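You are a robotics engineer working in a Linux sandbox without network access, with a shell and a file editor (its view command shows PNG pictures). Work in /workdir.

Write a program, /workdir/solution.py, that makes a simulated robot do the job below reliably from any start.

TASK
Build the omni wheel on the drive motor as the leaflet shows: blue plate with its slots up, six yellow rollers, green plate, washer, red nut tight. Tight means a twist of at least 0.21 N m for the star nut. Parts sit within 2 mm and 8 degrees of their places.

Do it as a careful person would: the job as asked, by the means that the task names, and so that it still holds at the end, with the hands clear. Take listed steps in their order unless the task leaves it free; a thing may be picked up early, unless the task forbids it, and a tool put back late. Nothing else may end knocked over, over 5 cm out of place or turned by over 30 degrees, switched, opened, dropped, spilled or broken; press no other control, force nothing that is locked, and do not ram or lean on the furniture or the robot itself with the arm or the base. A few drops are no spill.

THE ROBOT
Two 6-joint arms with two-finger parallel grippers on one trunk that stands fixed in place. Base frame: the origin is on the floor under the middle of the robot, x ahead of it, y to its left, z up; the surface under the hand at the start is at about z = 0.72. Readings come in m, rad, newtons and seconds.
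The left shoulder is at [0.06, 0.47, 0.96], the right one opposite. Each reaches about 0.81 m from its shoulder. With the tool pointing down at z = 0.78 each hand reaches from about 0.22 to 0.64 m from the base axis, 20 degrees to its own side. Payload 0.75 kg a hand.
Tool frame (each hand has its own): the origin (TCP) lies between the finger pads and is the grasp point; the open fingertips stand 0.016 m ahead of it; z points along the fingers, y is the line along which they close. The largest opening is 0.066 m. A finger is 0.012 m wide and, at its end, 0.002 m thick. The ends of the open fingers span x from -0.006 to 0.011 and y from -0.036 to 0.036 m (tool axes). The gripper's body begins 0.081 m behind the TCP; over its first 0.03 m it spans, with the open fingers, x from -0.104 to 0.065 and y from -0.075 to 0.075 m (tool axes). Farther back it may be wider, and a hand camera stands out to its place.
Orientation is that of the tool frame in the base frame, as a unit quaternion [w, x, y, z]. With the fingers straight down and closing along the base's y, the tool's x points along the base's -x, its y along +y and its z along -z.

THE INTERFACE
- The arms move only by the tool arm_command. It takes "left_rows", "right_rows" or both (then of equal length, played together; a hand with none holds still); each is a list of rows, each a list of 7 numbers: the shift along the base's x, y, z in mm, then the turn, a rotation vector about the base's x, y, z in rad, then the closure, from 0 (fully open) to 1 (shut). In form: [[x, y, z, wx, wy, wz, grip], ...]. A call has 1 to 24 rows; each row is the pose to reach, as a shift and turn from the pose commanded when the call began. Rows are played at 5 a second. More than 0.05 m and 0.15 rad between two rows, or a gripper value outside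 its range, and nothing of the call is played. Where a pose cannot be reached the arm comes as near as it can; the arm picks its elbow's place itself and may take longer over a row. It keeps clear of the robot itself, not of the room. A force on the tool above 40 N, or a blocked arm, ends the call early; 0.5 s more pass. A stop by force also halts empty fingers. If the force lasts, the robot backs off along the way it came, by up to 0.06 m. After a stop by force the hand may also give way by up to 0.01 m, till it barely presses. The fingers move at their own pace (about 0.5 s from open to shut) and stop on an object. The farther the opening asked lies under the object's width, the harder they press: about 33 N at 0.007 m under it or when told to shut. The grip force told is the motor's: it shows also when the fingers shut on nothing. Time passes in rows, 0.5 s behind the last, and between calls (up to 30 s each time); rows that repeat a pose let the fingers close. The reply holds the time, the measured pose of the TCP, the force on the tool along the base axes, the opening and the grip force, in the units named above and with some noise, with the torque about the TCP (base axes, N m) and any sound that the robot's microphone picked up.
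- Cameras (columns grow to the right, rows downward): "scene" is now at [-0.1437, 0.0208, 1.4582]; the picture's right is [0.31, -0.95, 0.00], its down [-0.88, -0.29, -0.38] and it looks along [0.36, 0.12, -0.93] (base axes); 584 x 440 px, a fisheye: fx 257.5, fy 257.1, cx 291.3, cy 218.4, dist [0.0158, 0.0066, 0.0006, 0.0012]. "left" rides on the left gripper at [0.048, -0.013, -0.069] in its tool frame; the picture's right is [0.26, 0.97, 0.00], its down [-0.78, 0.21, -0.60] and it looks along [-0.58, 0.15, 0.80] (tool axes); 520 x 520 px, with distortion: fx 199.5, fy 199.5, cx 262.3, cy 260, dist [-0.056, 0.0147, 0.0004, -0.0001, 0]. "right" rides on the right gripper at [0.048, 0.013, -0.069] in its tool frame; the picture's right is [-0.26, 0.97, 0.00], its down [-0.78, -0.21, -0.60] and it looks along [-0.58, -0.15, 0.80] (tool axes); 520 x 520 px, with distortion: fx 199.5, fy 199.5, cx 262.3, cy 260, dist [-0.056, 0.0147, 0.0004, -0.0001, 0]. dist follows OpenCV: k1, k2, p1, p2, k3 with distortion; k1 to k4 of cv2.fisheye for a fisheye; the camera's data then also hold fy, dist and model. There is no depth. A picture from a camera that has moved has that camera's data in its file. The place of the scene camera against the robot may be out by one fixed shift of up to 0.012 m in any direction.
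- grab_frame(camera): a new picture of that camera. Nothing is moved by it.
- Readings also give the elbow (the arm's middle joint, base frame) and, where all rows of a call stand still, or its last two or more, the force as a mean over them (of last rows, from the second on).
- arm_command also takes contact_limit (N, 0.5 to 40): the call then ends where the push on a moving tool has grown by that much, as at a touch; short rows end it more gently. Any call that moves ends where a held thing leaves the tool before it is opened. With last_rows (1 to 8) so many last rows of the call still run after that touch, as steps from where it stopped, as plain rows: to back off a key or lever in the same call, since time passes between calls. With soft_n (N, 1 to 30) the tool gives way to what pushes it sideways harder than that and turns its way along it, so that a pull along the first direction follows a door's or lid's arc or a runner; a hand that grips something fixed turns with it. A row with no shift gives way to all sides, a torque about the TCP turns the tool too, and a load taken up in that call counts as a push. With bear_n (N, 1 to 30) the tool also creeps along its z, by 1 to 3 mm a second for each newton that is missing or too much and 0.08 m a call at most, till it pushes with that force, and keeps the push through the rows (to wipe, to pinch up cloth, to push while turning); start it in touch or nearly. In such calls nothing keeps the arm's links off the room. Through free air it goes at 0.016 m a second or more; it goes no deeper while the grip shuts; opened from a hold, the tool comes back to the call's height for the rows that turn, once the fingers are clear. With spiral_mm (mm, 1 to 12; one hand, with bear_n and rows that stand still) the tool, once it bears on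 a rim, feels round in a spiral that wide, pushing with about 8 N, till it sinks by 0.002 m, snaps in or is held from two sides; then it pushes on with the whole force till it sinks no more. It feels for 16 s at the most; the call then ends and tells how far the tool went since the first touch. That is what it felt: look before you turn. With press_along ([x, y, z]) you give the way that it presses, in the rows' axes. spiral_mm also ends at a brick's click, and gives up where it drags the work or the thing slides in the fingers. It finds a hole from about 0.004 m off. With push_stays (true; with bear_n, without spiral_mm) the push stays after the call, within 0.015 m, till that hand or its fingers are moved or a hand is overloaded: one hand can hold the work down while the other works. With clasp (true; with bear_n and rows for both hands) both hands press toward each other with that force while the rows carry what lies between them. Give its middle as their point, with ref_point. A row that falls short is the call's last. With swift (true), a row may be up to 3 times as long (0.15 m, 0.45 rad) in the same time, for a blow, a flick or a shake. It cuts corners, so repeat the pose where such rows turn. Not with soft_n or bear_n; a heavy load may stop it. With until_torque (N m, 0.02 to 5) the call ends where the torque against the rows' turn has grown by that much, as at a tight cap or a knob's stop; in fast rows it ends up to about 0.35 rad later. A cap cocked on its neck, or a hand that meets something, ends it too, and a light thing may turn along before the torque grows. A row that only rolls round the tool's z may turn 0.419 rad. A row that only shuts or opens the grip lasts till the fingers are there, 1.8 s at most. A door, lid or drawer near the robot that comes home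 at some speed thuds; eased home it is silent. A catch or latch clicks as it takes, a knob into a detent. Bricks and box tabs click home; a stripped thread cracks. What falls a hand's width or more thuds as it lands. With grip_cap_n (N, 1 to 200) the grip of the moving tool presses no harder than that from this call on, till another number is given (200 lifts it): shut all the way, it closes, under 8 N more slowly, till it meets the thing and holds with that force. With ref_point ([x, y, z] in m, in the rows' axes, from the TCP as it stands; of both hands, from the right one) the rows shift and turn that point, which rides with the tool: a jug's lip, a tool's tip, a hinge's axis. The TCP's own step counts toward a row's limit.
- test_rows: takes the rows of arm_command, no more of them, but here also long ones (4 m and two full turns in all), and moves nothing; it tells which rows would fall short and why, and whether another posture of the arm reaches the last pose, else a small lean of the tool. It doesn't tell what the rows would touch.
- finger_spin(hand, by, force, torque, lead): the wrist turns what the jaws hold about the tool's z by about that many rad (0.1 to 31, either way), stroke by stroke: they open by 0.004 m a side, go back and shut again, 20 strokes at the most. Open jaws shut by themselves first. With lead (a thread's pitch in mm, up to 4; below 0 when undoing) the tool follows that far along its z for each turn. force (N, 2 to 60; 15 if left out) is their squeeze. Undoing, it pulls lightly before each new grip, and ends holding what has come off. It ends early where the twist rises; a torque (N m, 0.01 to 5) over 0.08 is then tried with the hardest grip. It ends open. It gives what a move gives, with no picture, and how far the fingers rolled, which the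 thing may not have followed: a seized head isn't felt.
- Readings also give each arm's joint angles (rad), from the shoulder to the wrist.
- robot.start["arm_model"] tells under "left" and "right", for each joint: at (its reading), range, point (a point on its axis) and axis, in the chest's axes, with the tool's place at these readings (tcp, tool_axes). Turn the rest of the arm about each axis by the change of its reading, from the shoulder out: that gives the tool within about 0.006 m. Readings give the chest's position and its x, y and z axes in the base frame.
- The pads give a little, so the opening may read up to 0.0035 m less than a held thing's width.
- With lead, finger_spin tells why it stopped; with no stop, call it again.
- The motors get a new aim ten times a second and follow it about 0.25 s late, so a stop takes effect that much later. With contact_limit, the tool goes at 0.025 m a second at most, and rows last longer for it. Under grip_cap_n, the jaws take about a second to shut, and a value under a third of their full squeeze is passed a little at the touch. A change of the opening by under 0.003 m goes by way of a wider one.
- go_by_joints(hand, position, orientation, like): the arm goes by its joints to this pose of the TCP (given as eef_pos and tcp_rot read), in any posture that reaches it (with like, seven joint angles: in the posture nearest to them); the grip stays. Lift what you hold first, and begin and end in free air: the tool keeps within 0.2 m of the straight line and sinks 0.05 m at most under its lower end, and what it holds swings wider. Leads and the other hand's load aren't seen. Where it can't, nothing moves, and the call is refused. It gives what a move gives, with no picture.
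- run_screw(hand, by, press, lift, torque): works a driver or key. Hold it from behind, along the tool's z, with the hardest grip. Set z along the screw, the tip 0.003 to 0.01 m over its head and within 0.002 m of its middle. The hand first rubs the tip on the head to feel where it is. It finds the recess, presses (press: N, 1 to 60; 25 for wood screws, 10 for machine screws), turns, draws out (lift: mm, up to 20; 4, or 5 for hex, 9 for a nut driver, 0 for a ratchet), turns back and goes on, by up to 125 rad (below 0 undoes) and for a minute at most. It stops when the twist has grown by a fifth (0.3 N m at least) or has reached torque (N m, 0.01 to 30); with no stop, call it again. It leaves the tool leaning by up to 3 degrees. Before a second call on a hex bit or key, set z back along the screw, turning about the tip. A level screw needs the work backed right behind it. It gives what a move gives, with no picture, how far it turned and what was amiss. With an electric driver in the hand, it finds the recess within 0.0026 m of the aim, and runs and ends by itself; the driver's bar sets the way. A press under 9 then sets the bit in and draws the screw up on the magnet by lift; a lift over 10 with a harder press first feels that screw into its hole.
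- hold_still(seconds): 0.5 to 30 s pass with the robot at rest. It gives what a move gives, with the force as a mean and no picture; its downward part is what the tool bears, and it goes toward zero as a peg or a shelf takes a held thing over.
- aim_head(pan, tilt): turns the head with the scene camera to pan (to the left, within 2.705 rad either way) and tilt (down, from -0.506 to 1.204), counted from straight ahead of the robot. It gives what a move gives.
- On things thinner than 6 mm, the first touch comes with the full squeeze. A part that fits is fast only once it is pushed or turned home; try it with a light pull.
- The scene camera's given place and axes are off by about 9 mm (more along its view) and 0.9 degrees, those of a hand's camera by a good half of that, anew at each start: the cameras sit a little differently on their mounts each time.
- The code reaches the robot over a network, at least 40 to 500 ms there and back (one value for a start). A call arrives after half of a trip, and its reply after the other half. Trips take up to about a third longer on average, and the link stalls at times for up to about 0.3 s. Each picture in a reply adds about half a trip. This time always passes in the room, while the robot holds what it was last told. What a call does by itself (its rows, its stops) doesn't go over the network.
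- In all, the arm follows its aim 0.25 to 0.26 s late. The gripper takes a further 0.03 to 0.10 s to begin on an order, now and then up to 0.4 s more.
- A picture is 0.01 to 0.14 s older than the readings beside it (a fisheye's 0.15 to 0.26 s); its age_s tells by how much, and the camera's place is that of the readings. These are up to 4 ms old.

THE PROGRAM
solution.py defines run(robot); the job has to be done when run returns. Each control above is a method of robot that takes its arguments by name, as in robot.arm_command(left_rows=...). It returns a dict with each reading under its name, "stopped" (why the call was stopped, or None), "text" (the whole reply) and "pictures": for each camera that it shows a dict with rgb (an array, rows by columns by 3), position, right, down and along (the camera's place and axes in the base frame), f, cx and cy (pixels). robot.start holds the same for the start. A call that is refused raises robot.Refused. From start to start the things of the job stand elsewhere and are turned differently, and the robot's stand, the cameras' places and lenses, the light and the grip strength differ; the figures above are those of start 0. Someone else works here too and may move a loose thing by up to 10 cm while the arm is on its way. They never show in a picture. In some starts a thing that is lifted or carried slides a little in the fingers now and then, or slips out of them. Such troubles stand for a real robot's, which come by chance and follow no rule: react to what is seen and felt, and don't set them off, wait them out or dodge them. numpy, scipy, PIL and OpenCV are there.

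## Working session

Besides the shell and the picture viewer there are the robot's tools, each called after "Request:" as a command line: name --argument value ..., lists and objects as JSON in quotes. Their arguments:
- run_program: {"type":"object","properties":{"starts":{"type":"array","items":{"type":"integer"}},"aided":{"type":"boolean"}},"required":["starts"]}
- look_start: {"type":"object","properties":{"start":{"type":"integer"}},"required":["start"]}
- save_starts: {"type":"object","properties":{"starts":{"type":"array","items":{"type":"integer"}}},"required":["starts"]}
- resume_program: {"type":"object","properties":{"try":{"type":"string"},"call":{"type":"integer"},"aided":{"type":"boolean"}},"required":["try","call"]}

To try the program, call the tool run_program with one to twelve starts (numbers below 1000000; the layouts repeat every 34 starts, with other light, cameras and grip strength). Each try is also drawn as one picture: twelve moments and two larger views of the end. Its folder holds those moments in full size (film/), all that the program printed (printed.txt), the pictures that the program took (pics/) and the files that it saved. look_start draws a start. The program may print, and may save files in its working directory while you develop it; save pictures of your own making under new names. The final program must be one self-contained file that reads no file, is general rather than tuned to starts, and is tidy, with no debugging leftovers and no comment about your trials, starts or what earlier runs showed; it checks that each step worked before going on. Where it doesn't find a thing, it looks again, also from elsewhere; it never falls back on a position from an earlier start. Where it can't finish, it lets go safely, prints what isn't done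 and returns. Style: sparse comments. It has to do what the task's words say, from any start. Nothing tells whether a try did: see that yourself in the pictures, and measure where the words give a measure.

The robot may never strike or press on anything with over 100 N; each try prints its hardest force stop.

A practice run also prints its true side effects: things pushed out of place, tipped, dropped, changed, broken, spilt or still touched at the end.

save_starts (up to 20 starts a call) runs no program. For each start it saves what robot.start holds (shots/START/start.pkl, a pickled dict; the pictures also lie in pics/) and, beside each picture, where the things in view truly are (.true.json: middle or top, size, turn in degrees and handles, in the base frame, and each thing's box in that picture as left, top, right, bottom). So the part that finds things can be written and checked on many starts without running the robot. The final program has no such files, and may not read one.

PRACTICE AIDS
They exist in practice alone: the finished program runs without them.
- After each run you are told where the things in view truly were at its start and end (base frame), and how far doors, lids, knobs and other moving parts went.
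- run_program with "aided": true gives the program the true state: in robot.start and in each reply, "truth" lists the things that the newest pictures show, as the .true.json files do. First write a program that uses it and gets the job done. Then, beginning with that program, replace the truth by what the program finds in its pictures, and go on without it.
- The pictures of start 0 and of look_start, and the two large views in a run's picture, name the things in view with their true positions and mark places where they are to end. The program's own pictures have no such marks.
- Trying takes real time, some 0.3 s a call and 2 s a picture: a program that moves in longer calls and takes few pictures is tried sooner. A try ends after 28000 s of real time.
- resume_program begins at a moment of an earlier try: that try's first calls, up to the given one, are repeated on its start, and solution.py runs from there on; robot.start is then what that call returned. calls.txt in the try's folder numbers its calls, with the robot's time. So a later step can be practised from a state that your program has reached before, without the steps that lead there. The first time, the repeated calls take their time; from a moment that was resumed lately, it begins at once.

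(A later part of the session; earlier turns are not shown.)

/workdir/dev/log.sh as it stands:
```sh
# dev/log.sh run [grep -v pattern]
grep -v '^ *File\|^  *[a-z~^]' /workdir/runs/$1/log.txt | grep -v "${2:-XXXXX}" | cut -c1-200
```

```bash
cd /workdir && sh dev/log.sh 023_start64 "fit#\|follow\|checkpoint\|gate" | awk '$1>=371 && $1<=421' | cut -c1-220; cat dev/lib.py | head -80
```

```text
 371   699 spotted washer@[397.2, -105.3, 740.7] yaw -0.3 tilt 0.1 | err [2.2, 4.7, -0.3] yaw -0.0 tilt 0
 371   699 choose [[5.6]]
 371   699 plan left washer@[397.2, -105.3, 740.7] yaw -0.3 tilt 0.1 | err [2.2, 4.7, -0.3] yaw -0.0 tilt 0 6 0
 374   705 seen washer@[397.8, -105.7, 741.1] yaw 1.5 tilt 0.5 | err [2.8, 4.3, 0.1] yaw -0.0 tilt 0
 376   708   slide [-0.7, 0.7, -7.7] extra [0.4, -0.8, 0.5] err [0.5, -0.5, 0.8] | q-pred [0.4, -0.8, -0.8, -0.9, -0.6, 1.6] pred [-1, 14, 0, 2, -12, -3]
 377   708 seen washer@[398.0, -106.2, 740.7] yaw 1.6 tilt 0.5 | err [3.0, 3.8, -0.3] yaw 0.0 tilt 0
 378   710   slide [-0.1, -0.2, -5.5] extra [0.2, -0.4, 0.4] err [-0.6, 0.4, -1.7] | q-pred [-0.8, 2.7, -0.9, 1.9, 2.1, -4.5] pred [0, 13, -6, 1, -5, -2]
 379   711   slide [0.8, -0.6, -0.8] extra [-0.1, 0.2, -0.8] err [0.0, -0.4, 0.2] | q-pred [0.3, 0.6, -1.5, -0.3, -0.2, 0.3] pred [0, 5, -6, 0, 0, 0]
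 379   711 landed [-0.0, 0.4, -0.2, -0.1, -0.1, 0.0]
 380   712   slide [-0.0, 0.4, -2.2] extra [0.0, -0.4, 0.1] err [-0.0, -1.0, 0.6] | q-pred [-0.5, 0.9, -4.0, -0.3, 2.1, 1.4] pred [0, 4, 0, 0, -3, 0]
 381   713 closed 0.0234 33.6
 383   715 held [-0.0, -0.2, -0.4, 0.5, 0.9, -0.3] washer@[398.4, -104.6, 770.1] yaw 1.6 tilt 1.3 | err [2.4, 5.4, 0.1] yaw 0.0 tilt 2
 385   719 held [0.0, -0.3, -0.3, 0.5, 0.9, -0.3] washer@[451.7, 170.1, 874.0] yaw 75.5 tilt 0.6 | err [-0.3, 2.1, 0.0] yaw 0.0 tilt 0
 387   724   slide [-0.8, 0.4, -6.9] extra [0.5, 0.2, -0.0] err [1.3, -0.6, 1.5] | q-pred [0.3, 0.1, -5.5, -1.1, 2.4, 4.3] pred [0, 10, 10, 11, -14, -18]
 388   724 held [0.0, -0.3, -0.2, 0.5, 0.9, -0.3] washer@[454.9, 167.2, 857.4] yaw 75.6 tilt 0.3 | err [-0.1, 2.2, 0.4] yaw -0.0 tilt 1
 389   727   slide [-1.3, 1.4, -5.9] extra [0.3, 0.1, -0.1] err [0.3, 0.1, -0.1] | q-pred [0.3, 1.7, -3.1, -2.8, 3.2, 0.1] pred [0, 6, 14, 12, -14, -18]
 390   728   slide [-0.4, 0.1, -3.1] extra [0.3, 0.3, -0.5] err [0.6, -0.2, -0.9] | q-pred [-0.1, 3.5, -2.3, 0.9, -0.2, -1.1] pred [0, 5, 5, 6, -7, -10]
 391   729   slide [-0.6, 0.2, 0.9] extra [-2.9, -3.5, 1.0] err [-0.5, -0.2, -1.1] | q-pred [-1.4, 0.2, 0.7, 0.8, 0.7, -1.7] pred [-1, 0, 0, 0, 4, -2]
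 392   730   slide [0.5, 0.2, 1.1] extra [4.8, 0.3, 1.7] err [-1.1, 0.1, -1.2] | q-pred [-1.7, 0.2, 2.4, -0.7, 1.0, -6.8] pred [2, 0, -4, -7, 3, 15]
 394   733   slide [-0.6, 0.1, -5.2] extra [0.8, 0.1, -0.8] err [1.3, 1.4, -1.8] | q-pred [3.2, 2.1, 4.5, 6.5, -8.0, -1.5] pred [0, 9, 4, 5, -7, -14]
 395   733 held [-0.0, -0.3, -0.2, 0.5, 0.9, -0.3] washer@[454.9, 169.3, 854.2] yaw 75.3 tilt 0.1 | err [-0.1, 2.3, 0.2] yaw -0.0 tilt 1
 396   736   slide [-1.5, -1.0, -3.1] extra [-1.2, -2.0, -0.4] err [1.1, 1.8, -0.7] | q-pred [3.6, 1.5, 0.9, 2.5, -0.4, 3.1] pred [-4, 6, 0, 0, 0, -14]
 397   737   slide [-1.3, -1.6, -2.5] extra [-0.3, 0.4, -0.8] err [-1.2, 0.0, 0.1] | q-pred [-2.5, -1.1, 3.1, 3.4, 0.0, -3.0] pred [-5, 5, 0, 1, 0, -11]
 398   738   slide [1.2, -0.0, -0.1] extra [3.1, 3.6, -0.1] err [-1.1, -0.9, -1.1] | q-pred [-3.0, 2.1, 0.7, 1.1, -0.6, -1.2] pred [3, 0, 0, 0, -6, 0]
 399   739   slide [1.1, 0.9, 1.1] extra [1.7, -1.9, 2.9] err [2.4, 2.2, -0.3] | q-pred [6.8, 0.8, 0.2, 2.8, -3.1, 2.9] pred [3, 0, -6, -7, 5, 17]
 401   743   slide [-0.1, 1.4, -5.7] extra [-0.2, -1.4, -0.4] err [-0.8, -1.0, 1.1] | q-pred [-0.6, -3.5, 1.0, -3.0, -2.1, -0.2] pred [0, 10, 6, 10, -7, -16]
 402   743 held [-0.0, -0.3, -0.2, 0.5, 0.9, -0.3] washer@[452.8, 166.9, 857.1] yaw 75.5 tilt 0.1 | err [-0.2, 1.9, 0.1] yaw -0.0 tilt 1
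 403   746   slide [0.5, 1.2, -5.9] extra [2.6, 3.2, -0.2] err [0.0, 0.2, -1.4] | q-pred [0.6, 2.8, 0.6, 1.3, -1.8, -1.9] pred [3, 7, 12, 13, -20, -9]
 404   747   slide [-0.2, -0.0, -1.8] extra [0.3, 0.2, -0.5] err [0.6, 0.2, 0.5] | q-pred [1.4, -0.6, -1.5, -3.2, 0.2, 3.8] pred [0, 3, 2, 4, -3, -4]
 404   747 landed [-0.6, -0.2, -0.5, 0.1, -0.0, 0.5]
 405   748   slide [-0.6, -0.2, -8.7] extra [0.9, 0.7, -0.0] err [2.6, -0.4, 7.1] | q-pred [-1.1, -10.8, -3.3, 8.8, 6.3, -0.6] pred [0, 16, 7, 15, -17, -22]
 405   748 wiggle 18.906514669285833
 406   753 wiggled 16.548012802131584
 407   755   slide [-7.5, -4.3, -4.7] extra [0.8, 0.5, 0.5] err [7.4, 4.5, 4.8] | q-pred [14.0, -2.9, -8.6, 9.6, 6.7, 1.8] pred [-17, 5, 8, 0, 0, -21]
 407   755 wiggle 16.630631851144773
 408   760 wiggled 11.615880175034453
 409   762   slide [-5.8, -6.8, -8.8] extra [-0.1, 1.1, 1.8] err [6.2, 6.9, 7.6] | q-pred [13.1, -8.9, -0.5, 21.2, 7.8, -7.7] pred [-19, 16, 0, 0, 0, -23]
 409   762 wiggle 10.425411428014563
 410   767 wiggled 4.592322783106062
 410   767 down 4.592322783106062
 418   780 sits [-3.6, 4.9, 4.9, -8.0, 4.3, -0.7] washer@[449.6, 173.7, 832.8] yaw 75.0 tilt 9.1 | err [-13.4, -6.3, 8.8] yaw -0.0 tilt 48
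 418   780 trouble the washer doesn't sit right
 419   782 sits [-3.6, 4.9, 4.9, -8.0, 4.3, -0.7] washer@[449.6, 173.7, 832.8] yaw 75.0 tilt 9.1 | err [-13.4, -6.3, 8.8] yaw -0.0 tilt 48
 419   782 choose [[3.1]]
 419   782 plan left washer@[449.6, 173.7, 832.8] yaw 75.0 tilt 9.1 | err [-13.4, -6.3, 8.8] yaw -0.0 tilt 48 2 0
import os; os.environ['OPENBLAS_NUM_THREADS']='1'
from scipy.spatial import cKDTree
import glob,pickle,json,os,time,sys
def L(*a): pass
for _f in sorted(glob.glob('/workdir/src/*.py')): exec(compile(open(_f).read(),_f,'exec'))
np.set_printoptions(precision=4,suppress=True,linewidth=200)
def loadview(path):
    d=json.load(open(path[:-4]+'.json')); d['rgb']=cv2.imread(path)[:,:,::-1].copy(); return View(d)
def draw(view,items,r=None,size=520,centre=None,text=''):
    """items: (shape,T,creases,others)"""
    P=[]
    for it in items:
        idx,uv,n=outline(view,it[0],it[1],it[2] if len(it)>2 else ()); P.append(uv)
    A=P[0] if len(P[0]) else np.array([[0,0],[520,520.]])
    c=(A.min(0)+A.max(0))/2 if centre is None else np.array(centre,float); r=r or (A.max(0)-A.min(0)).max()/2*1.15+4
    s=size/2/r; M=np.array([[s,0,size/2-s*c[0]],[0,s,size/2-s*c[1]]])
    im=cv2.warpAffine(np.clip(view.rgb,0,255).astype(np.uint8)[:,:,::-1].copy(),M,(size,size),flags=cv2.INTER_CUBIC)
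    for uv,col in zip(P,[(0,0,255),(255,0,255),(0,255,0),(255,255,0)]*9):
        for q in uv*s+M[:,2]: cv2.circle(im,(int(q[0]*8),int(q[1]*8)),6,col,-1,cv2.LINE_AA,3)
    cv2.putText(im,text,(4,16),0,0.5,(0,255,255),1)
    return im
def sheet(ims,cols,out='/workdir/tmp/a.png'):
    ims=list(ims); H=max(i.shape[0] for i in ims);W=max(i.shape[1] for i in ims)
    ims=[cv2.copyMakeBorder(i,0,H-i.shape[0],0,W-i.shape[1],0) for i in ims]
    while len(ims)%cols: ims.append(ims[0]*0)
    cv2.imwrite(out,np.vstack([np.hstack(ims[i:i+cols]) for i in range(0,len(ims),cols)]))
def orthoim(view,T,z,half,res,img=None):
    g=np.arange(-half,half+1e-9,res); X,Y=np.meshgrid(g,-g)
    uv=view.project(apply(T,np.stack([X,Y,X*0+z],-1)*MM)).astype(np.float32)
    return cv2.remap(view.rgb if img is None else img,uv,None,cv2.INTER_CUBIC)
def truth(t):
    t=t['things'] if isinstance(t,dict) else t
    d={}
    for x in t: d.setdefault(x['name'],[]).append(x)
    return d
def tune(build,par,obs,colour,iters=4,free=None,spans=(4,2,2),verbose=True):
    """obs: list of [view,T,others]; par: dict. Joint fit of dimensions and poses."""
    names=free or list(par)
    for it in range(iters):
        S=build(**par); Sd=[build(**{**par,n:par[n]+0.25}) for n in names]
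        key=lambda D:np.c_[D.points,2e-3*(D.n1+D.n2)]; Sd=[D.points[cKDTree(key(D)).query(key(S))[1]]-S.points for D in Sd]; Sd=[e-S.tangents*(e*S.tangents).sum(1)[:,None] for e in Sd]; Sd=[e*(np.linalg.norm(e,axis=1)<0.6e-3)[:,None] for e in Sd]
        H=np.zeros((len(names),)*2); g=np.zeros(len(names)); sh=[]
        for o in obs:
            v=o[0]; oth=o[2] if len(o)>2 else ()
            f=fit_shape(v,S,o[1],colour,oth,spans=spans); o[1]=T=f.T; sh.append((f.share,f.count))
            idx,uv,n=outline(v,S,T,oth)
            if len(idx)<12: continue
            off,sure=colour_edges(v,colour,uv,n,2.5) if colour else plain_edges(v,uv,n,2.5)
            X=apply(T,S.points[idx]); slope=np.stack([((v.project(X+1e-5*e)-uv)*n).sum(1) for e in np.eye(3)],1)/1e-5
            J=np.c_[slope,np.cross(X-T[:3,3],slope)]; K=[]
            for e in Sd: K.append(((e[idx]@T[:3,:3].T)*slope).sum(1)/0.25)
            K=np.array(K).T; w=sure/(1+(off/0.9)**2)**2*np.minimum(S.lengths[idx]*v.f[0]/X[:,2],4)/4
            A=J.T@(J*w[:,None])+np.diag([1e2]*3+[1.]*3); B=J.T@(K*w[:,None]); Ai=np.linalg.inv(A)
            H+=K.T@(K*w[:,None])-B.T@Ai@B; g+=K.T@(w*off)-B.T@Ai@(J.T@(w*off))
        d=np.linalg.solve(H+np.eye(len(names))*2,g)
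        for n,x in zip(names,d): par[n]+=float(np.clip(1.3*x,-1.5,1.5))
        if verbose: print(np.round(np.mean(sh,0),3),{k:round(x,2) for k,x in par.items()})
    return par
def run8(s):
    sh,_=pickle.load(open(f'/workdir/runs/008_start{s}/log.pkl','rb')); C=pickle.load(open(f'/workdir/tmp/cams{s}.pkl','rb')); T=truth(sh[0]['truth'])
    l=T['wheel leaflet'][0]; S=pose([*l['centre'][:2],0.72],rz((l['yaw']+90)*DEG)); V=[]
    for i,o in enumerate(sh):
        v=View(o['pic']); v.read=v.T; v.T=C.get(i,v.T); v.tag=o['tag']; v.o=o; v.i=i; V.append(v)
    return V,T,S
def grid(im,half,res,step=10):
    im=np.clip(im,0,255).astype(np.uint8)[:,:,::-1].copy(); n=im.shape[0]
    for k in np.arange(-half//step*step,half+1,step):
        p=int(round((k+half)/res)); c=(0,255,255) if k else (0,0,255)
        cv2.line(im,(p,0),(p,6),c); cv2.line(im,(0,p),(6,p),c); cv2.line(im,(p,n-7),(p,n),c); cv2.line(im,(n-7,p),(n,p),c)
    return im
def joints(run,hand):
    """per arm_command: (n, clock, rows of commanded q, reached q)"""
    F,C=pickle.load(open(f'/workdir/runs/{run}/log.pkl','rb'))
    class R: pass
    r=R(); r.start=pickle.load(open(f"/workdir/shots/{int(run.split('start')[1])%34}/start.pkl",'rb')); a=Arm(r,hand); out=[]; T=None
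    for n,name,k,rep in C:
        if name=='go_by_joints' and k['hand']==hand: T=pose(k['position'],Rotation.from_quat(np.roll(k['orientation'],-1)).as_matrix())
        if name=='arm_command' and hand+'_rows' in k and T is not None:
            rows=np.array(k[hand+'_rows']); P=[nudged(T,x[:6]*[1e-3,1e-3,1e-3,1,1,1]) for x in rows]; T=P[-1]; a.read(rep)
            out.append((n,rep['clock'],np.array([a.chain.ik(p) for p in P]),a.q.copy(),rows,rep))
```

```bash
cd /workdir && cat src/f_parts.py src/h_gauge.py
```

```text
# ---------------------------------------------------------------- the parts (sizes in mm)

# The middle of the fingers' end edges in the tool's frame, and half their length.
TIP, TIP_HALF = np.array([3.6, 0, 16.16]) * MM, 4.85 * MM
LEANS = np.array([-15, 0, 8, 16, 23, 29, 35, 40, 45]) * DEG


def finger_section(h):
    """Corners of a finger h mm above its end; y counts outward from where it grips."""
    return [[x, y, 16.16 - h] for x in (-1.24 - 0.363 * h, 8.43 + 0.198 * h) for y in (0.1 * h, 1.62 + 0.451 * h)]


def finger_pieces():
    base = [[x, y, z] for x, z in ((-20, -72), (20, -72), (-26, -55), (27.5, -55), (27.5, -48), (19.5, -38), (-21, -38))
            for y in (0.1 * (16 - z), 28)]
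    return [np.array(finger_section(0) + finger_section(66)) * MM, np.array(base) * MM]


def fingers(opening):
    one = [piece + [0, opening / 2, 0] for piece in finger_pieces()]
    return Shape(one + [piece * [1, -1, 1] for piece in one], 1.2 * MM, lambda x, y, z: z > np.where(x > 0, -8, -33))


class Grip:
    """A way to hold a part; T is the tool's pose in the part's frame.

    The fingers reach down from the height top to low, and their ends lie by ahead beyond the part's middle.
    A grip that isn't final only serves to bring the part nearer."""

    def __init__(self, yaw, lean, ahead, top, low, width, opening, final=True):
        R = facing(yaw, lean)
        tip = rz(yaw) @ [ahead * MM, 0, low * MM + TIP_HALF * abs(np.sin(lean))]
        self.T = pose(tip - R @ TIP, R)
        self.depth, self.width, self.opening, self.final = (top - low) * MM, width * MM, opening * MM, final
        self.skew = 0 if final else 5 * abs(wrap(yaw, np.pi / 2))


class Kind:
    """A kind of part. Its origin lies `rest` above what it stands on; it looks the same every `period`."""

    def __init__(self, name, colour, pieces, rest, radius, height, period, grips=(), spacing=0.8, keep=None):
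        self.name, self.colour, self.period, self.grips = name, colour, period, grips
        self.shape = Shape(pieces, spacing * MM, keep, colour is None)
        self.rest, self.radius, self.height = rest * MM, radius * MM, height * MM
        self.twins = [pose(R=rz(a)) for a in np.arange(0, 6.28, period or 15 * DEG)]
        self.turns = np.outer(np.arange(-6, 6) * period / 12 if period else [0], UP)
        tilts = [rot(flat(a) * tilt * DEG) for tilt, n in ((14, 6), (30, 9), (48, 12)) for a in np.arange(n) * 6.28 / n]
        self.tumbles = np.array([rotvec(R @ rot(turn)) for R in [np.eye(3)] + tilts for turn in self.turns[::2]])


def motor_pieces():
    shaft = np.vstack([prism(hexagon(5.95), 80.15, 104), prism(hexagon(5), 104.9, 104.9)])
    bolts = [prism(ring(3.87, 12) + at, 6.45, 10.9) for at in square(41.4)]
    return [prism(square(50), 0, 6.3), prism(square(1) * [25.7, 25.2], 6.45, 28.5),
            lathe([(17.1, 28.5), (17.1, 42)]), lathe([(18.4, 42), (18.4, 67.9)]), lathe([(13.9, 75.1), (13.9, 80)]),
            shaft, lathe([(3.8, 104.9), (3.8, 123.8), (2.8, 124.8)], 16)] + bolts


def nut_pieces():
    a = np.linspace(-0.5, 0.5, 11) * SIXTH
    side, top = (np.vstack([(r + 1.5 * np.cos(6 * a))[:, None] * np.c_[np.cos(a), np.sin(a)], [0, 0]])
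                 for r in (14.8, 13.8))
    return sixfold([np.vstack([prism(side, 14.8, 24), prism(top, 25, 25)])]) + [lathe([(9.8, 0), (9.8, 15.8)], 24)]


def washer_pieces():
    inner, outer = ring(4.6, 24), ring(12.6, 24)
    return [prism([inner[k - 1], inner[k], outer[k - 1], outer[k]], 0, 5) for k in range(24)]


MOTOR = Kind("motor", None, motor_pieces(), 0, 70, 125, None, spacing=1.2)
SHAFT = Shape(motor_pieces()[4:7], keep=lambda x, y, z: z > 81, creases=True)
BLUE = Kind("blue plate", "blue", sixfold([hex_sector(6.6, 22.56, -8.85, 0), post(22.56, 11.9, 42.5, -8.85, 0)]),
            8.85, 42.5, 9, SIXTH, [Grip(90 * DEG, a, 5.5 * np.tan(a), 0, -7.3, 45.1, 56) for a in LEANS])
GREEN = Kind("green plate", "green", [prism(hexagon(22.65, SIXTH / 2), 0, 3.4), lathe([(14.4, 0), (14.4, 16)], 24)]
             + sixfold([post(22.65, 11.8, 42.5, 0, 3.4)]), 0, 42.5, 16, SIXTH,
             [Grip(yaw * DEG, a, 4 * np.tan(a), 16, 6, 29, 40) for a in LEANS for yaw in (0, 20, 40)])
ROLLER = Kind("roller", "yellow", [lathe([(10.5 - 2.3 * s * s, 11.18 * s) for s in np.linspace(-1, 1, 9)])
                                   @ ry(np.pi / 2).T], 10.5, 15.5, 21, np.pi,
              [Grip(90 * DEG, 0, 0, 10.5, 3.0, 22.4, 28)]
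              + [Grip(yaw * DEG, a, 4 * np.tan(a), 10.5, -3.5, width, width + 9, False)
                 for yaw, width in ((0, 21), (-15, 22), (15, 22), (-30, 23.5), (30, 23.5)) for a in LEANS[1::2]]
              + [Grip(yaw * DEG, 0, 0, 10.5, 3.0, 23.5, 32, False) for yaw in (68, 79, 101, 112)])
# The grip for a roller in a tight corner, whose pose is searched for each time.
PINCH = Grip(0, 0, 0, 10.5, -2, 23.5, 33, False)
ROLLER.twins = [T @ pose(R=rx(a)) for T in ROLLER.twins for a in np.arange(0, 6.28, 7.5 * DEG)]
WASHER = Kind("washer", None, washer_pieces(), 0, 12.5, 5, None,
              [Grip(0, a, np.clip(8 * a, -1.8, 1.8), 5, 0.7, 25, 35) for a in LEANS], keep=lambda x, y, z: z > 4.9)
NUT = Kind("nut", "red", nut_pieces(), 0, 16.3, 25, SIXTH,
           [Grip(0, a, 5 * np.tan(a), 25, 15, 27.5, 41) for a in LEANS]
           + [Grip(yaw * DEG, a, 4 * np.tan(a), 25, 17, 31, 41, False) for yaw in (-20, 20) for a in LEANS[-3:]])

# Heights on the motor's shaft: the blue plate's top, the washer's underside, the nut's before it is turned.
BLUE_TOP, HUB_TOP, NUT_START, PITCH = 89.8 * MM, 106.3 * MM, 119 * MM, 1.25 * MM
POCKET, AXLE_DEPTH = 34 * MM, 2.5 * MM
# The height of the washer's place on its holder.
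PEDESTAL = 18.5 * MM


# ---------------------------------------------------------------- where things truly are

class Thing:
    """A part at pose T: in the base frame, or in the tool's frame of the arm that holds it."""

    def __init__(self, kind, T):
        self.kind, self.T, self.holder = kind, T, None

    def place(self):
        return self.holder.tool() @ self.T if self.holder else self.T


def tilt_motor(view, fit, others, prior):
    """Tries a fit of the motor at other tilts, for its base may match while its shaft doesn't."""
    def worth(fit):
        d = gap(prior[0], fit.T)
        shaft = fit_shape(view, SHAFT, fit.T, None, others, (fit.T, 1e14 * np.eye(6)), (2,))
        return fit.share + 0.25 * shaft.share - 0.003 * d @ prior[1] @ d

    tilts = np.vstack([ring(tilt * DEG, n) for tilt, n in ((1.3, 6), (2.6, 10), (4, 12), (5.5, 14))])
    for _ in range(3):
        starts = [slide_outline(view, MOTOR.shape, fit.T @ pose(R=rot([*tilt, 0])), None, others, 4) for tilt in tilts]
        starts = sorted(starts, key=lambda start: -start[0])[:8]
        best = max((fit_shape(view, MOTOR.shape, T, None, others, prior, (4, 3, 2, 2)) for _, T in starts), key=worth)
        if worth(best) < worth(fit) + 0.01:
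            break
        fit = best
    return fit


class Gauge:
    """A Kalman filter over the poses of things and the errors of the arms.

    An arm's errors are its joints' offsets, its camera's mount and its stand."""

    ERRORS = np.array([12, 8, 8, 45, 30, 45] + [5, 5, 5, 7, 7, 7] + [4, 4, 2, 5, 5, 1]) * 1e-3
    WANDER = np.array([1, 1.5, 1.5, 2, 2, 2]) * 1e-3

    def __init__(self, arms):
        self.arms, self.things = list(arms), []
        self.P = np.diag(np.tile(self.ERRORS, len(self.arms)) ** 2)
        self.lens = {arm.name: arm.mount for arm in self.arms}
        self.seen_at = {arm.name: arm.q for arm in self.arms}

    def slot(self, thing):
        first = 18 * len(self.arms) + 6 * self.things.index(thing)
        return slice(first, first + 6)

    def forget(self, thing):
        if thing in self.things:
            keep = np.delete(np.arange(len(self.P)), self.slot(thing))
            self.P = self.P[np.ix_(keep, keep)]
            self.things.remove(thing)

    def expect(self, thing, spread, along=np.zeros(3)):
        """Starts a thing afresh, with these standard deviations in mm and mrad, and one more along a line."""
        self.forget(thing)
        self.things.append(thing)
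        self.P = np.pad(self.P, (0, 6))
        self.P[-6:-3, -6:-3] = np.outer(along, along)
        self.loosen(thing, spread)

    def loosen(self, thing, spread):
        self.P[self.slot(thing), self.slot(thing)] += np.diag((np.array(spread) * 1e-3) ** 2)

    def distrust(self, arm):
        first = 18 * self.arms.index(arm)
        self.P[first:first + 18, first:first + 18] += np.diag((0.4 * self.ERRORS) ** 2)

    def tie(self, thing, other, spread):
        """Starts a thing afresh that sits on another."""
        self.expect(thing, spread)
        J = np.eye(len(self.P))
        J[self.slot(thing), self.slot(other)] = lever(other.T[:3, 3], thing.T[:3, 3])
        self.P = J @ self.P @ J.T

    def camera(self, arm):
        return arm.tool() @ self.lens[arm.name]

    def take(self, arm, picture):
        view = View(picture)
        first = 18 * self.arms.index(arm)
        travel = np.abs(arm.q - self.seen_at[arm.name]).max()
        self.P[first:first + 6, first:first + 6] += np.diag(self.WANDER ** 2 * min(travel, 1.0) + 1e-4 ** 2)
        self.seen_at[arm.name] = arm.q
        view.arm, view.T = arm, self.camera(arm)
        view.fingers = fingers(arm.opening)
        return view

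    def predict(self, arm, thing):
        """A thing's pose in the camera's frame, and its Jacobian; no thing means the fingers."""
        tool, axes, points = arm.true.frames(arm.q)
        camera = tool @ self.lens[arm.name]
        place = thing.place() if thing else tool
        at, first = place[:3, 3], 18 * self.arms.index(arm)
        from_tool = np.kron(np.eye(2), tool[:3, :3])
        J = np.zeros((6, len(self.P)))
        J[:, first + 6:first + 12] = -lever(camera[:3, 3], at) @ from_tool
        if thing and thing.holder:
            J[:, self.slot(thing)] = from_tool
        elif thing:
            J[:, self.slot(thing)] = np.eye(6)
            J[:, first:first + 6] = -np.c_[np.cross(axes, at - points), axes].T
            J[:, first + 12:first + 18] = -lever(points[0], at)
        return inv(camera) @ place, np.kron(np.eye(2), camera[:3, :3].T) @ J

    def update(self, J, info, pull):
        gain = self.P @ J.T @ np.linalg.inv(np.eye(len(J)) + info @ J @ self.P @ J.T)
        step = gain @ pull
        self.P -= gain @ info @ J @ self.P
        self.P = (self.P + self.P.T) / 2
        for arm, d in zip(self.arms, step[:18 * len(self.arms)].reshape(-1, 18)):
            arm.true.offset = arm.true.offset + d[:6]
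            self.lens[arm.name] = nudged(self.lens[arm.name], d[6:12])
            arm.true.shoulder = arm.true.shoulder + d[12:15]
            arm.true.stand = rot(d[15:]) @ arm.true.stand
        for thing in self.things:
            thing.T = nudged(thing.T, step[self.slot(thing)])

    def level(self, thing):
        """Takes a thing that is nearly level to be level, and to lie on the table or pedestal if it seems about to."""
        rows = np.eye(len(self.P))[self.slot(thing)]
        axes = thing.T[:3, :1 if thing.kind is ROLLER else 2].T
        if np.abs(axes[:, 2]).max() < 0.17:
            self.update(np.cross(axes, UP) @ rows[3:], np.eye(len(axes)) / 0.015 ** 2, -axes[:, 2] / 0.015 ** 2)
        height = thing.T[2, 3] - thing.kind.rest - TABLE
        perched = thing.kind is WASHER and -4.5 * MM < height - PEDESTAL < 20 * MM
        if perched or height < -3.5 * MM:
            miss = (PEDESTAL - 0.5 * MM if perched else -1.5 * MM) - height
            self.update(rows[2:3], np.eye(1) / (1.5 * MM) ** 2, np.array([miss]) / (1.5 * MM) ** 2)

    def in_the_way(self, view, thing):
        """Shapes that may hide a thing, with their poses in the camera's frame."""
        back = inv(self.camera(view.arm))
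        near = [t for t in self.things if t is not thing and (
            t.holder is view.arm or np.linalg.norm(t.place()[:2, 3] - thing.place()[:2, 3]) < 0.12)]
        return [(view.fingers, inv(self.lens[view.arm.name]))] + [(t.kind.shape, back @ t.place()) for t in near]

    def in_sight(self, view, thing, margin=40):
        """The share of a thing's outline that nothing known hides."""
        T, shape = self.predict(view.arm, thing)[0], thing.kind.shape
        if T[2, 3] < 0.02 or np.linalg.norm(T[:3, 3]) > 0.34 - margin * MM or not view.inside(view.project(T[:3, 3]), margin):
            return 0.0
        return len(outline(view, shape, T, self.in_the_way(view, thing))[0]) / max(len(outline(view, shape, T)[0]), 1)

    def shows(self, view, thing):
        """Whether the picture has a thing's colour where it should be; None if that place is hidden."""
        X = apply(self.predict(view.arm, thing)[0], 0.6 * thing.kind.shape.points[::5])
        uv, far = view.project(X), np.linalg.norm(X, axis=1)
        seen = view.inside(uv) & (X[:, 2] > 0.02)
        for shape, T in self.in_the_way(view, thing):
            seen &= shape.reach_from_camera(T, unit(X)) > far - 0.4 * thing.kind.radius
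        if seen.mean() < 0.3:
            return None
        return bool((view.sample(view.colour(thing.kind.colour), uv[seen]) > 0.3).mean() > 0.45)

    def match(self, view, thing, turns=np.zeros((1, 3)), askew=False):
        """Fits a thing, or the fingers, around where it is expected, without taking the result in.

        turns are the rotations by which the thing may differ from that; askew is for the motor as seen
        by an arm whose errors aren't known yet."""
        T, J = self.predict(view.arm, thing)
        far = np.linalg.norm(T[:3, 3])
        shape, colour = (thing.kind.shape, thing.kind.colour) if thing else (view.fingers, None)
        others = self.in_the_way(view, thing) if thing else ()
        # What no picture tells better: the edges' bias, above all along the line of sight.
        bias = max(0.004, 0.35 * far / view.f[0] / shape.size)
        floor = np.diag([(0.0006 * far) ** 2] * 3 + [(0.7 * bias) ** 2] * 3)
        floor[:3, :3] += bias ** 2 * np.outer(T[:3, 3], T[:3, 3])
        spread = J @ self.P @ J.T + floor
        across = np.eye(3) - np.outer(T[:3, 3], T[:3, 3]) / far ** 2
        blur = np.sqrt(np.linalg.eigvalsh(across @ spread[:3, :3] @ across)[-1]) * view.f[0] / far
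        starts, spans = [(T, T)], (3, 2, 2)
        if thing is None and blur > 1:
            starts, spans = [(start, T) for start in shift_dark_shape(view, shape, T)], (4, 3, 3, 2, 2)
        elif blur > 1 or len(turns) > 1:
            turned = [nudged(T, np.r_[0, 0, 0, turn @ view.T[:3, :3]]) for turn in turns]
            skews = np.zeros((1, 3))
            if askew and blur > 3:
                skews = 1.2 * (np.indices((4, 4, 4)).reshape(3, -1).T - 1.5) @ np.linalg.cholesky(spread[3:, 3:]).T
            tries = [(*slide_outline(view, shape, nudged(t, np.r_[0, 0, 0, skew]), colour, others, min(3 * blur + 1, 45)), t)
                     for t in turned for skew in skews]
            starts = [t[1:] for t in sorted(tries, key=lambda t: -t[0])[:3 + len(tries) // 14]]
            spans = (5, 4, 3, 2, 2)
        firm = np.linalg.inv(spread)
        fit, centre = max(((fit_shape(view, shape, start, colour, others, (centre, firm), spans), centre)
                           for start, centre in starts), key=lambda f: f[0].share * min(f[0].count, 10))
        if askew:
            fit = tilt_motor(view, fit, others, (centre, firm))
        if shape is MOTOR.shape:
            # Its long edges shine, so that each is off as a whole.
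            fit.info = fit.info / 4
        d = gap(centre, fit.T)
        soften = np.linalg.inv(np.eye(6) + fit.info @ floor)
        fit.J, fit.turn, fit.odd = J, np.linalg.solve(T, centre), d @ firm @ d
        fit.info, fit.pull = soften @ fit.info, soften @ (fit.info + firm) @ d
        L("fit", view, thing, fit, d, blur)
        if fit.count < 7 or fit.odd > 40:
            fit.share = 0.0
        return fit

    def accept(self, view, thing, fit):
        if thing:
            thing.T = thing.T @ fit.turn
        self.update(fit.J, fit.info, fit.pull)
        view.T = self.camera(view.arm)

    def measure(self, view, thing, share=0.55, **options):
        """Looks for a thing where it is expected; says whether it was found there."""
        fit = self.match(view, thing, **options)
        if fit.share >= share:
            self.accept(view, thing, fit)
        return fit.share >= share

    def find_fingers(self, views, share):
        """Takes in where a camera sees its own fingers, from the picture that shows them best."""
        fit, view = max(((self.match(view, None), view) for view in views), key=lambda f: f[0].share)
        if fit.share >= share:
            self.accept(view, None, fit)
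        return fit.share >= share

    def track(self, view, thing):
        """The same for a thing that may have shifted."""
        self.loosen(thing, [0.3, 0.3, 0.3, 10, 10, 10])
        fit, steady = self.match(view, thing), self.P.copy()
        if fit.share < 0.8:
            self.loosen(thing, [4, 4, 4, 120, 120, 120])
            pivots = np.outer(np.arange(-3, 4) * 0.2, view.arm.tool()[:3, 1])
            if thing.holder and not view.arm.grip.final:
                pivots = np.vstack([pivots, np.outer([-0.5, -0.25, 0.25, 0.5], UP)])
            moved = self.match(view, thing, pivots if thing.holder else thing.kind.turns)
            if moved.share > max(fit.share + 0.17, 0.62):
                self.accept(view, thing, moved)
                return True
            self.P = steady
        if fit.share > 0.45:
            self.accept(view, thing, fit)
        return fit.share > 0.45
```

```bash
cd /workdir && cat src/e_arm.py; grep -n "def showfits" -A28 dev/lib.py
```

```text
# ---------------------------------------------------------------- arms

def rx(a):
    c, s = np.cos(a), np.sin(a)
    return np.array([[1.0, 0, 0], [0, c, -s], [0, s, c]])


def ry(a):
    c, s = np.cos(a), np.sin(a)
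    return np.array([[c, 0, s], [0, 1.0, 0], [-s, 0, c]])


DOWN = np.diag([-1.0, 1.0, -1.0])
AHEAD = ry(np.pi / 2)


def facing(yaw, lean=0.0, side=0.0):
    """Fingers down, the camera looking along yaw; lean tips them that way, side to the left of it."""
    return rz(yaw) @ ry(-lean) @ rx(side) @ DOWN


class Chain:
    """Kinematics of one arm. The angles are signed as for the right arm."""

    def __init__(self, model, chest):
        points = np.array(model["point"])
        self.shoulder = points[1] + chest
        upper = points[3] - points[1]
        self.upper = np.linalg.norm(upper)
        self.fore = np.linalg.norm(points[5] - points[3])
        self.hand = np.linalg.norm(model["tcp"] - points[5])
        self.crook = np.arcsin(upper @ np.cross(model["axis"][1], UP) / self.upper) - model["at"][1]
        mirror = np.sign(model["axis"][0][2])
        self.signs = np.array([mirror, 1, 1, mirror, 1, mirror])
        self.limits = np.array(model["range"])[[0, 1, 3, 4, 5, 6]]
        self.offset, self.stand, self.ahead = np.zeros(6), np.eye(3), AHEAD
        turned = self.fk(np.array(model["at"])[[0, 1, 3, 4, 5, 6]] * self.signs)[:3, :3]
        self.ahead = AHEAD @ rot(rotvec(turned.T @ np.transpose(model["tool_axes"])))

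    def frames(self, q):
        """The tool's pose, and each joint's axis and a point on it."""
        q = q + self.offset
        A = self.stand @ rz(q[0])
        elbow = self.shoulder + self.upper * (A @ ry(q[1] + self.crook))[:, 2]
        B = A @ ry(q[1] + q[2] - np.pi / 2)
        wrist = elbow + self.fore * B[:, 0]
        C = B @ rx(q[3]) @ ry(q[4])
        T = pose(wrist + self.hand * C[:, 0], C @ rx(q[5]) @ self.ahead)
        return (T, np.array([A[:, 2], A[:, 1], A[:, 1], B[:, 0], C[:, 1], C[:, 0]]),
                np.array([self.shoulder, self.shoulder, elbow, wrist, wrist, wrist]))

    def fk(self, q):
        return self.frames(q)[0]

    def jacobian(self, q):
        T, axes, points = self.frames(q)
        return np.c_[np.cross(axes, T[:3, 3] - points), axes].T

    def sag(self, q):
        """How far gravity pulls each joint from its aim."""
        T, axes, points = self.frames(q)
        weight = points[3] + np.array([[0], [0.25], [0.25], [1], [1], [0]]) * (T[:3, 3] - points[3])
        return (np.cross(weight - points, -UP) * axes).sum(1) * [0, 0.040, 0.030, 0.06, 0.022, 0]

    def ik(self, T):
        """Joint angles for a pose, elbow up and wrist bent down; None beyond the reach."""
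        w = (T[:3, 3] - self.hand * T[:3, :3] @ self.ahead[0] - self.shoulder) @ self.stand
        far = np.linalg.norm(w)
        bend = (far ** 2 - self.upper ** 2 - self.fore ** 2) / (2 * self.upper * self.fore)
        if abs(bend) > 1:
            return None
        bend = np.arccos(bend)
        q0 = heading(w)
        q1 = (np.arctan2(np.hypot(w[0], w[1]), w[2]) - self.crook
              - np.arctan2(self.fore * np.sin(bend), self.upper + self.fore * np.cos(bend)))
        q2 = bend + self.crook
        M = (self.stand @ rz(q0) @ ry(q1 + q2 - np.pi / 2)).T @ T[:3, :3] @ self.ahead.T
        return np.array([q0, q1, q2, np.arctan2(M[1, 0], -M[2, 0]), np.arccos(np.clip(M[0, 0], -1, 1)),
                         np.arctan2(M[0, 1], M[0, 2])]) - self.offset

    def ease(self, q):
        """Room in rad to the nearest limit, stretched elbow or straight wrist."""
        if q is None:
            return -1.0
        return min((q - self.limits[:, 0]).min(), (self.limits[:, 1] - q).min(), q[2] - self.crook - 0.2, q[4] - 0.2)


class Hopeless(Exception):
    """The job can't be finished."""


class Trouble(Exception):
    """A step didn't work out."""


class Interrupted(Trouble):
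    """A move ended early."""


class Arm:
    """Moves one arm to a fraction of a millimetre by leading each joint through its friction.

    A joint sticks while its aim is within some play around it; the middle and the
    half width of that play are learnt from the moves."""

    WIDE = 0.066
    PLAY = np.array([4, 10.5, 8, 3, 1.5, 3]) * 1e-3

    def __init__(self, robot, name):
        self.robot, self.name = robot, name
        self.chain = Chain(robot.start["arm_model"][name], np.array(robot.start["chest position"]))
        self.play = np.r_[np.zeros(6), self.PLAY]
        self.doubt = np.diag(np.r_[np.full(6, 0.003), 0.3 * self.PLAY] ** 2)
        self.closure = 0.0
        self.read(robot.start)
        self.sent = self.q.copy()
        self.mount = inv(self.chain.fk(self.q)) @ View(robot.start["pictures"][name]).T
        self.true = copy.deepcopy(self.chain)
        self.held = self.grip = None
        self.adrift = False
        self.knocks = 0

    def read(self, reply):
        q = np.array(reply[self.name + "_joint angles"])[[0, 1, 3, 4, 5, 6]] * self.chain.signs
        told = pose(reply[self.name + "_eef_pos"], Rotation.from_quat(np.roll(reply[self.name + "_tcp_rot"], -1)).as_matrix())
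        trust = np.array([12, 12, 12, 1.5, 1.5, 1.5])
        J = trust[:, None] * self.chain.jacobian(q)
        self.q = q + np.linalg.solve(J.T @ J + np.eye(6), J.T @ (trust * gap(self.chain.fk(q), told)))
        self.opening = reply[self.name + "_opening"]
        self.squeeze = reply[self.name + "_grip_force"]
        self.reply = reply

    def tool(self):
        return self.true.fk(self.q)

    def middle(self, q):
        return self.play[:6] - self.chain.sag(q)

    def send(self, aims, **options):
        """Plays joint aims as rows."""
        poses = [self.chain.fk(self.sent)]
        for T in map(self.chain.fk, aims):
            d = gap(poses[-1], T)
            n = 1 + int(max(np.linalg.norm(d[:3]) / 0.048, np.linalg.norm(d[3:]) / 0.145))
            poses += [nudged(poses[-1], d * (i + 1) / n) for i in range(n)]
        for i in range(0, len(poses) - 1, 24):
            rows = np.array([gap(poses[i], T) for T in poses[i + 1:i + 25]])
            self.play_rows(rows, **options)
        self.sent = np.array(aims[-1])

    def play_rows(self, rows, **options):
        rows = np.round(rows * [1e3, 1e3, 1e3, 1, 1, 1], 7)
        rows = np.c_[rows, np.full(len(rows), self.closure)]
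        self.read(self.robot.arm_command(**{self.name + "_rows": rows.tolist()}, **options))
        if rows[:, 3:6].any():
            # The tool's commanded turn is met only to a few thousandths of a radian, anew each time.
            spread = 0.003 * np.linalg.pinv(self.chain.jacobian(self.q), 0.01)[:, 3:]
            self.doubt[:6, :6] += spread @ spread.T
        short = "out of reach" in self.reply["text"]
        if self.reply["stopped"] or short:
            self.sent, self.adrift = self.q + short * self.middle(self.q), True
            if "force" in (self.reply["stopped"] or ""):
                self.knocks += 1
                if self.knocks % 3 == 0:
                    raise Hopeless("a hand keeps running into something")
            raise Interrupted(self.reply["stopped"] or "out of reach")

    def pin(self, q):
        """Goes to nearby angles by the robot's own joint move, which pins down the commanded pose."""
        aim = q + self.middle(q)
        T = self.chain.fk(aim)
        x, y, z, w = Rotation.from_matrix(T[:3, :3]).as_quat().tolist()
        try:
            self.read(self.robot.go_by_joints(hand=self.name, position=T[:3, 3].tolist(), orientation=[w, x, y, z],
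                                              like=list(self.reply[self.name + "_joint angles"])))
            self.sent = aim
        except self.robot.Refused:
            L("pin refused")
        self.adrift = False
        self.doubt[:6, :6] += np.eye(6) * 0.002 ** 2

    def confirm(self, q, within):
        """Makes sure that the arm has come to about these angles."""
        if np.linalg.norm(gap(self.chain.fk(q), self.chain.fk(self.q)) * [1, 1, 1, 0.2, 0.2, 0.2]) > within:
            self.adrift = True
            raise Interrupted("the arm is held up")

    def learn(self, before, way):
        """Takes in where the joints came to rest, having last been led this way."""
        travel = np.abs(self.q - before)
        drift = 0.0002 + 0.004 * min(travel.max(), 0.5)
        self.doubt += drift ** 2 * np.diag(np.r_[0.3, 1, 1, 0.3, 0.3, 0.3, np.full(6, 0.05)])
        for j in range(6):
            slack = self.sent[j] - self.q[j] - self.middle(self.q)[j]
            if abs(slack) > self.play[6 + j]:
                side = np.sign(slack)
            elif way[j] and ((self.q[j] - before[j]) * way[j] > 0.0015 or travel[j] > 0.03):
                side = way[j]
            else:
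                continue
            h = np.eye(12)[j] + side * np.eye(12)[6 + j]
            gain = self.doubt @ h / (h @ self.doubt @ h + 0.0009 ** 2)
            self.play += gain * (slack - side * self.play[6 + j])
            self.play = np.r_[np.clip(self.play[:6], -0.012, 0.012), np.clip(self.play[6:], 0.3 * self.PLAY, 2 * self.PLAY)]
            self.doubt -= np.outer(gain, h @ self.doubt)

    def follow(self, path, free=True, settle=0, **options):
        """Takes the joints through these angles; free says that nothing is touched on the way."""
        if self.adrift:
            self.pin(self.q)
        before, last, way, aims = self.q, self.q, np.zeros(6), []
        for q in path:
            way = np.where(np.abs(q - last) > 2e-4, np.sign(q - last), way)
            if not aims:
                aims.append(last + self.middle(last) + self.play[6:] * way)
            aims.append(q + self.middle(q) + self.play[6:] * way)
            last = q
        self.send(aims + aims[-1:] * settle, **options)
        L("follow", self, path[-1])
        if free:
            self.confirm(path[-1], 14 * MM)
            self.learn(before, way)

    def angles(self, T):
        q = self.true.ik(T)
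        if self.chain.ease(q) < -0.1:
            raise Interrupted("out of reach")
        return q

    def glide(self, *poses, pace=0.008, turn=0.06, free=True, **options):
        """Goes along straight lines through these true poses of the tool."""
        path = []
        for A, B in zip((self.tool(),) + poses, poses):
            d = gap(A, B)
            n = 1 + int(max(np.linalg.norm(d[:3]) / pace, np.linalg.norm(d[3:]) / turn))
            path += [self.angles(nudged(A, d * (i + 1) / n)) for i in range(n)]
        self.follow(path, free, **options)

    def slide(self, goal, point, lax=0.06, free=True):
        """Takes a point of the tool to the goal without commanding a turn, which is the most exact way.

        The higher lax is, the greater a miss is put up with rather than turning a joint back."""
        if self.adrift:
            self.pin(self.q)
        step, start = goal - apply(self.tool(), point), self.chain.fk(self.sent)
        aim = self.chain.ik(shifted(start, step))
        if aim is None:
            raise Interrupted("out of reach")
        q = self.q + aim - self.sent
        end = self.true.fk(q)
        J = lever(end[:3, 3], apply(end, point)) @ self.true.jacobian(q)
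        miss = np.r_[apply(end, point) - goal, 0, 0, 0]
        per_shift = np.linalg.inv(self.chain.jacobian(aim))[:, :3]
        slack, load = aim - self.q - self.middle(q), self.sent - self.q - self.middle(self.q)
        low, high = np.minimum(-self.play[6:], load), np.maximum(self.play[6:], load)
        grid, extra = np.mgrid[-1:1:21j, -1:1:21j, -1:1:21j].reshape(3, -1).T * [2.5, 8, 5] @ rz(q[0]).T * MM, 0
        for scale in (1, 0.2, 0.04):
            extras = extra + scale * grid
            pull = slack + extras @ per_shift.T
            moved = pull - np.clip(pull, low, high)
            off = (miss + (self.q + moved - q) @ J.T) * [1, 1, 0.5, 0.02, 0.02, 0.02]
            best = np.argmin((off ** 2).sum(1) + ((lax * extras) ** 2).sum(1))
            extra = extras[best]
        aim, before = self.chain.ik(shifted(start, step + extra)), self.q
        if aim is None:
            raise Interrupted("out of reach")
        n = 1 + int(np.linalg.norm(step) / 0.004)
        self.play_rows(np.outer(np.minimum(np.arange(1, n + 2) / n, 1), np.r_[step + extra, 0, 0, 0]))
        self.sent = aim
        L("slide", self, before, moved[best], step, extra, apply(self.tool(), point) - goal)
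        if free:
            self.confirm(before + moved[best], 7.5 * MM)
            self.learn(before, np.sign(moved[best]))

    def slant(self, T):
        """The drift per height of a descent to T that leaves the most room for correcting it.

        Neither the shoulder nor the elbow should have to turn back on the way."""
        q = self.angles(T)
        rates = np.linalg.inv(self.true.jacobian(q))[1:3, :3]
        outward = flat(q[0])
        bounds = (rates @ UP) / (rates @ outward)
        drift = (max([-0.3, *bounds[bounds < 0]]) + min([0.3, *bounds[bounds >= 0]])) / 2
        return -outward * np.clip(drift, -0.12, 0.12)

    def land(self, aim, point, gate, look, within):
        """Comes down till a point of the tool is where it would be at the pose aim().

        From gate mm above it, look() may still change the aim."""
        def above(up):
            return shifted(aim(), MM * (up * UP + min(up, 10) * self.slant(aim())))

        def miss(up):
            return gap(self.tool() @ pose(point), above(up) @ pose(point))

        for attempt in range(5):
            self.glide(above(gate + 14), above(gate + 6), pace=0.0045)
            self.slide(apply(above(gate), point), point, 0.15)
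            look()
            L("gate", mmdeg(miss(gate)))
            if np.linalg.norm(miss(gate)[:2]) > 3 * MM or np.linalg.norm(miss(gate)[3:]) > 0.035:
                continue
            self.slide(apply(above(0.4 * gate), point), point, 0.12)
            for lax in (0.07, 0.04, 0.04):
                self.slide(apply(aim(), point), point, lax)
                if np.linalg.norm(miss(0)[:3] * [1, 1, 0.4]) < within * (1 + attempt / 3):
                    L("landed", mmdeg(miss(0)))
                    return
        raise Interrupted("the arm doesn't come to its aim")

    def wiggle(self):
        """Rubs the tool round in a widening circle and to and fro about the vertical, by the wrist alone."""
        a = np.arange(1, 23) * np.pi / 4
        radius = np.interp(a, [0, 12, 16, 18], [1.5, 4.5, 4.5, 1]) * MM
        moves = np.c_[radius * np.cos(a), radius * np.sin(a), 10 * radius * np.sin(0.7 * a)]
        turns = moves @ np.linalg.pinv(self.chain.jacobian(self.q)[[0, 1, 5], 3:], 0.02).T
        self.send([self.sent + np.r_[0, 0, 0, turn] for turn in turns] + [self.sent])

    def rest(self):
        self.read(self.robot.hold_still(seconds=0.5))

    def relax(self):
        """Stops pushing on whatever the tool touches."""
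        self.follow([self.q], False)

    def divide(self, a, b, step):
        """Joint angles from a to b, a row apart."""
        poses = [self.chain.fk(q) for q in np.linspace(a, b, 9)]
        rate = max(max(np.linalg.norm(d[:3]) / step, np.linalg.norm(d[3:]) / min(4 * step, 0.12))
                   for d in map(gap, poses, poses[1:]))
        return list(np.linspace(a, b, 2 + int(8 * rate))[1:])

    def jaws(self, width, **options):
        closure = float(np.clip(1 - width / self.WIDE, 0, 1))
        if closure != self.closure:
            self.closure = closure
            self.play_rows(np.zeros((2, 6)), **options)


90:def showfits(run,ids,cols=3,size=440,r=None):
91-    F,C,P=loadrun(run); ims=[]
92-    for i in ids:
93-        f=F[i]; v=loadview(P[f['n']] if f['n'] else f"/workdir/runs/{run}/pics/000_{f['cam']}.png")
94-        fg=fingers(f['opening']); shape=KINDS[f['name']].shape if f['name'] in KINDS else fg
95-        oth=[(fg,inv(f['lens']))]+[(KINDS[n].shape,inv(f['camera'])@T) for n,T in f['others'] if np.linalg.norm((inv(f['camera'])@T-f['T'])[:3,3])<0.15] if shape is not fg else []
96-        ims.append(draw(v,[(shape,f['T'],oth)],size=size,r=r,text=f"#{i} {f['name']} {f['share']:.2f}"))
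97-    sheet(ims,cols)
98-import io
99-def loadck(run,n):
100-    import __main__
101-    d={k:v for k,v in globals().items() if isinstance(v,(Kind,Shape,Grip)) or (isinstance(v,type) and v.__module__==Job.__module__)}
102-    for k,v in list(d.items()):
103-        if isinstance(v,Kind): d.update({f'{k}.{i}':g for i,g in enumerate(v.grips)})
104-    class U(pickle.Unpickler):
105-        def persistent_load(s,n): return None if n=='robot' else d[n]
106-    return U(open(f'/workdir/runs/{run}/ck{n}.pkl','rb')).load()
```

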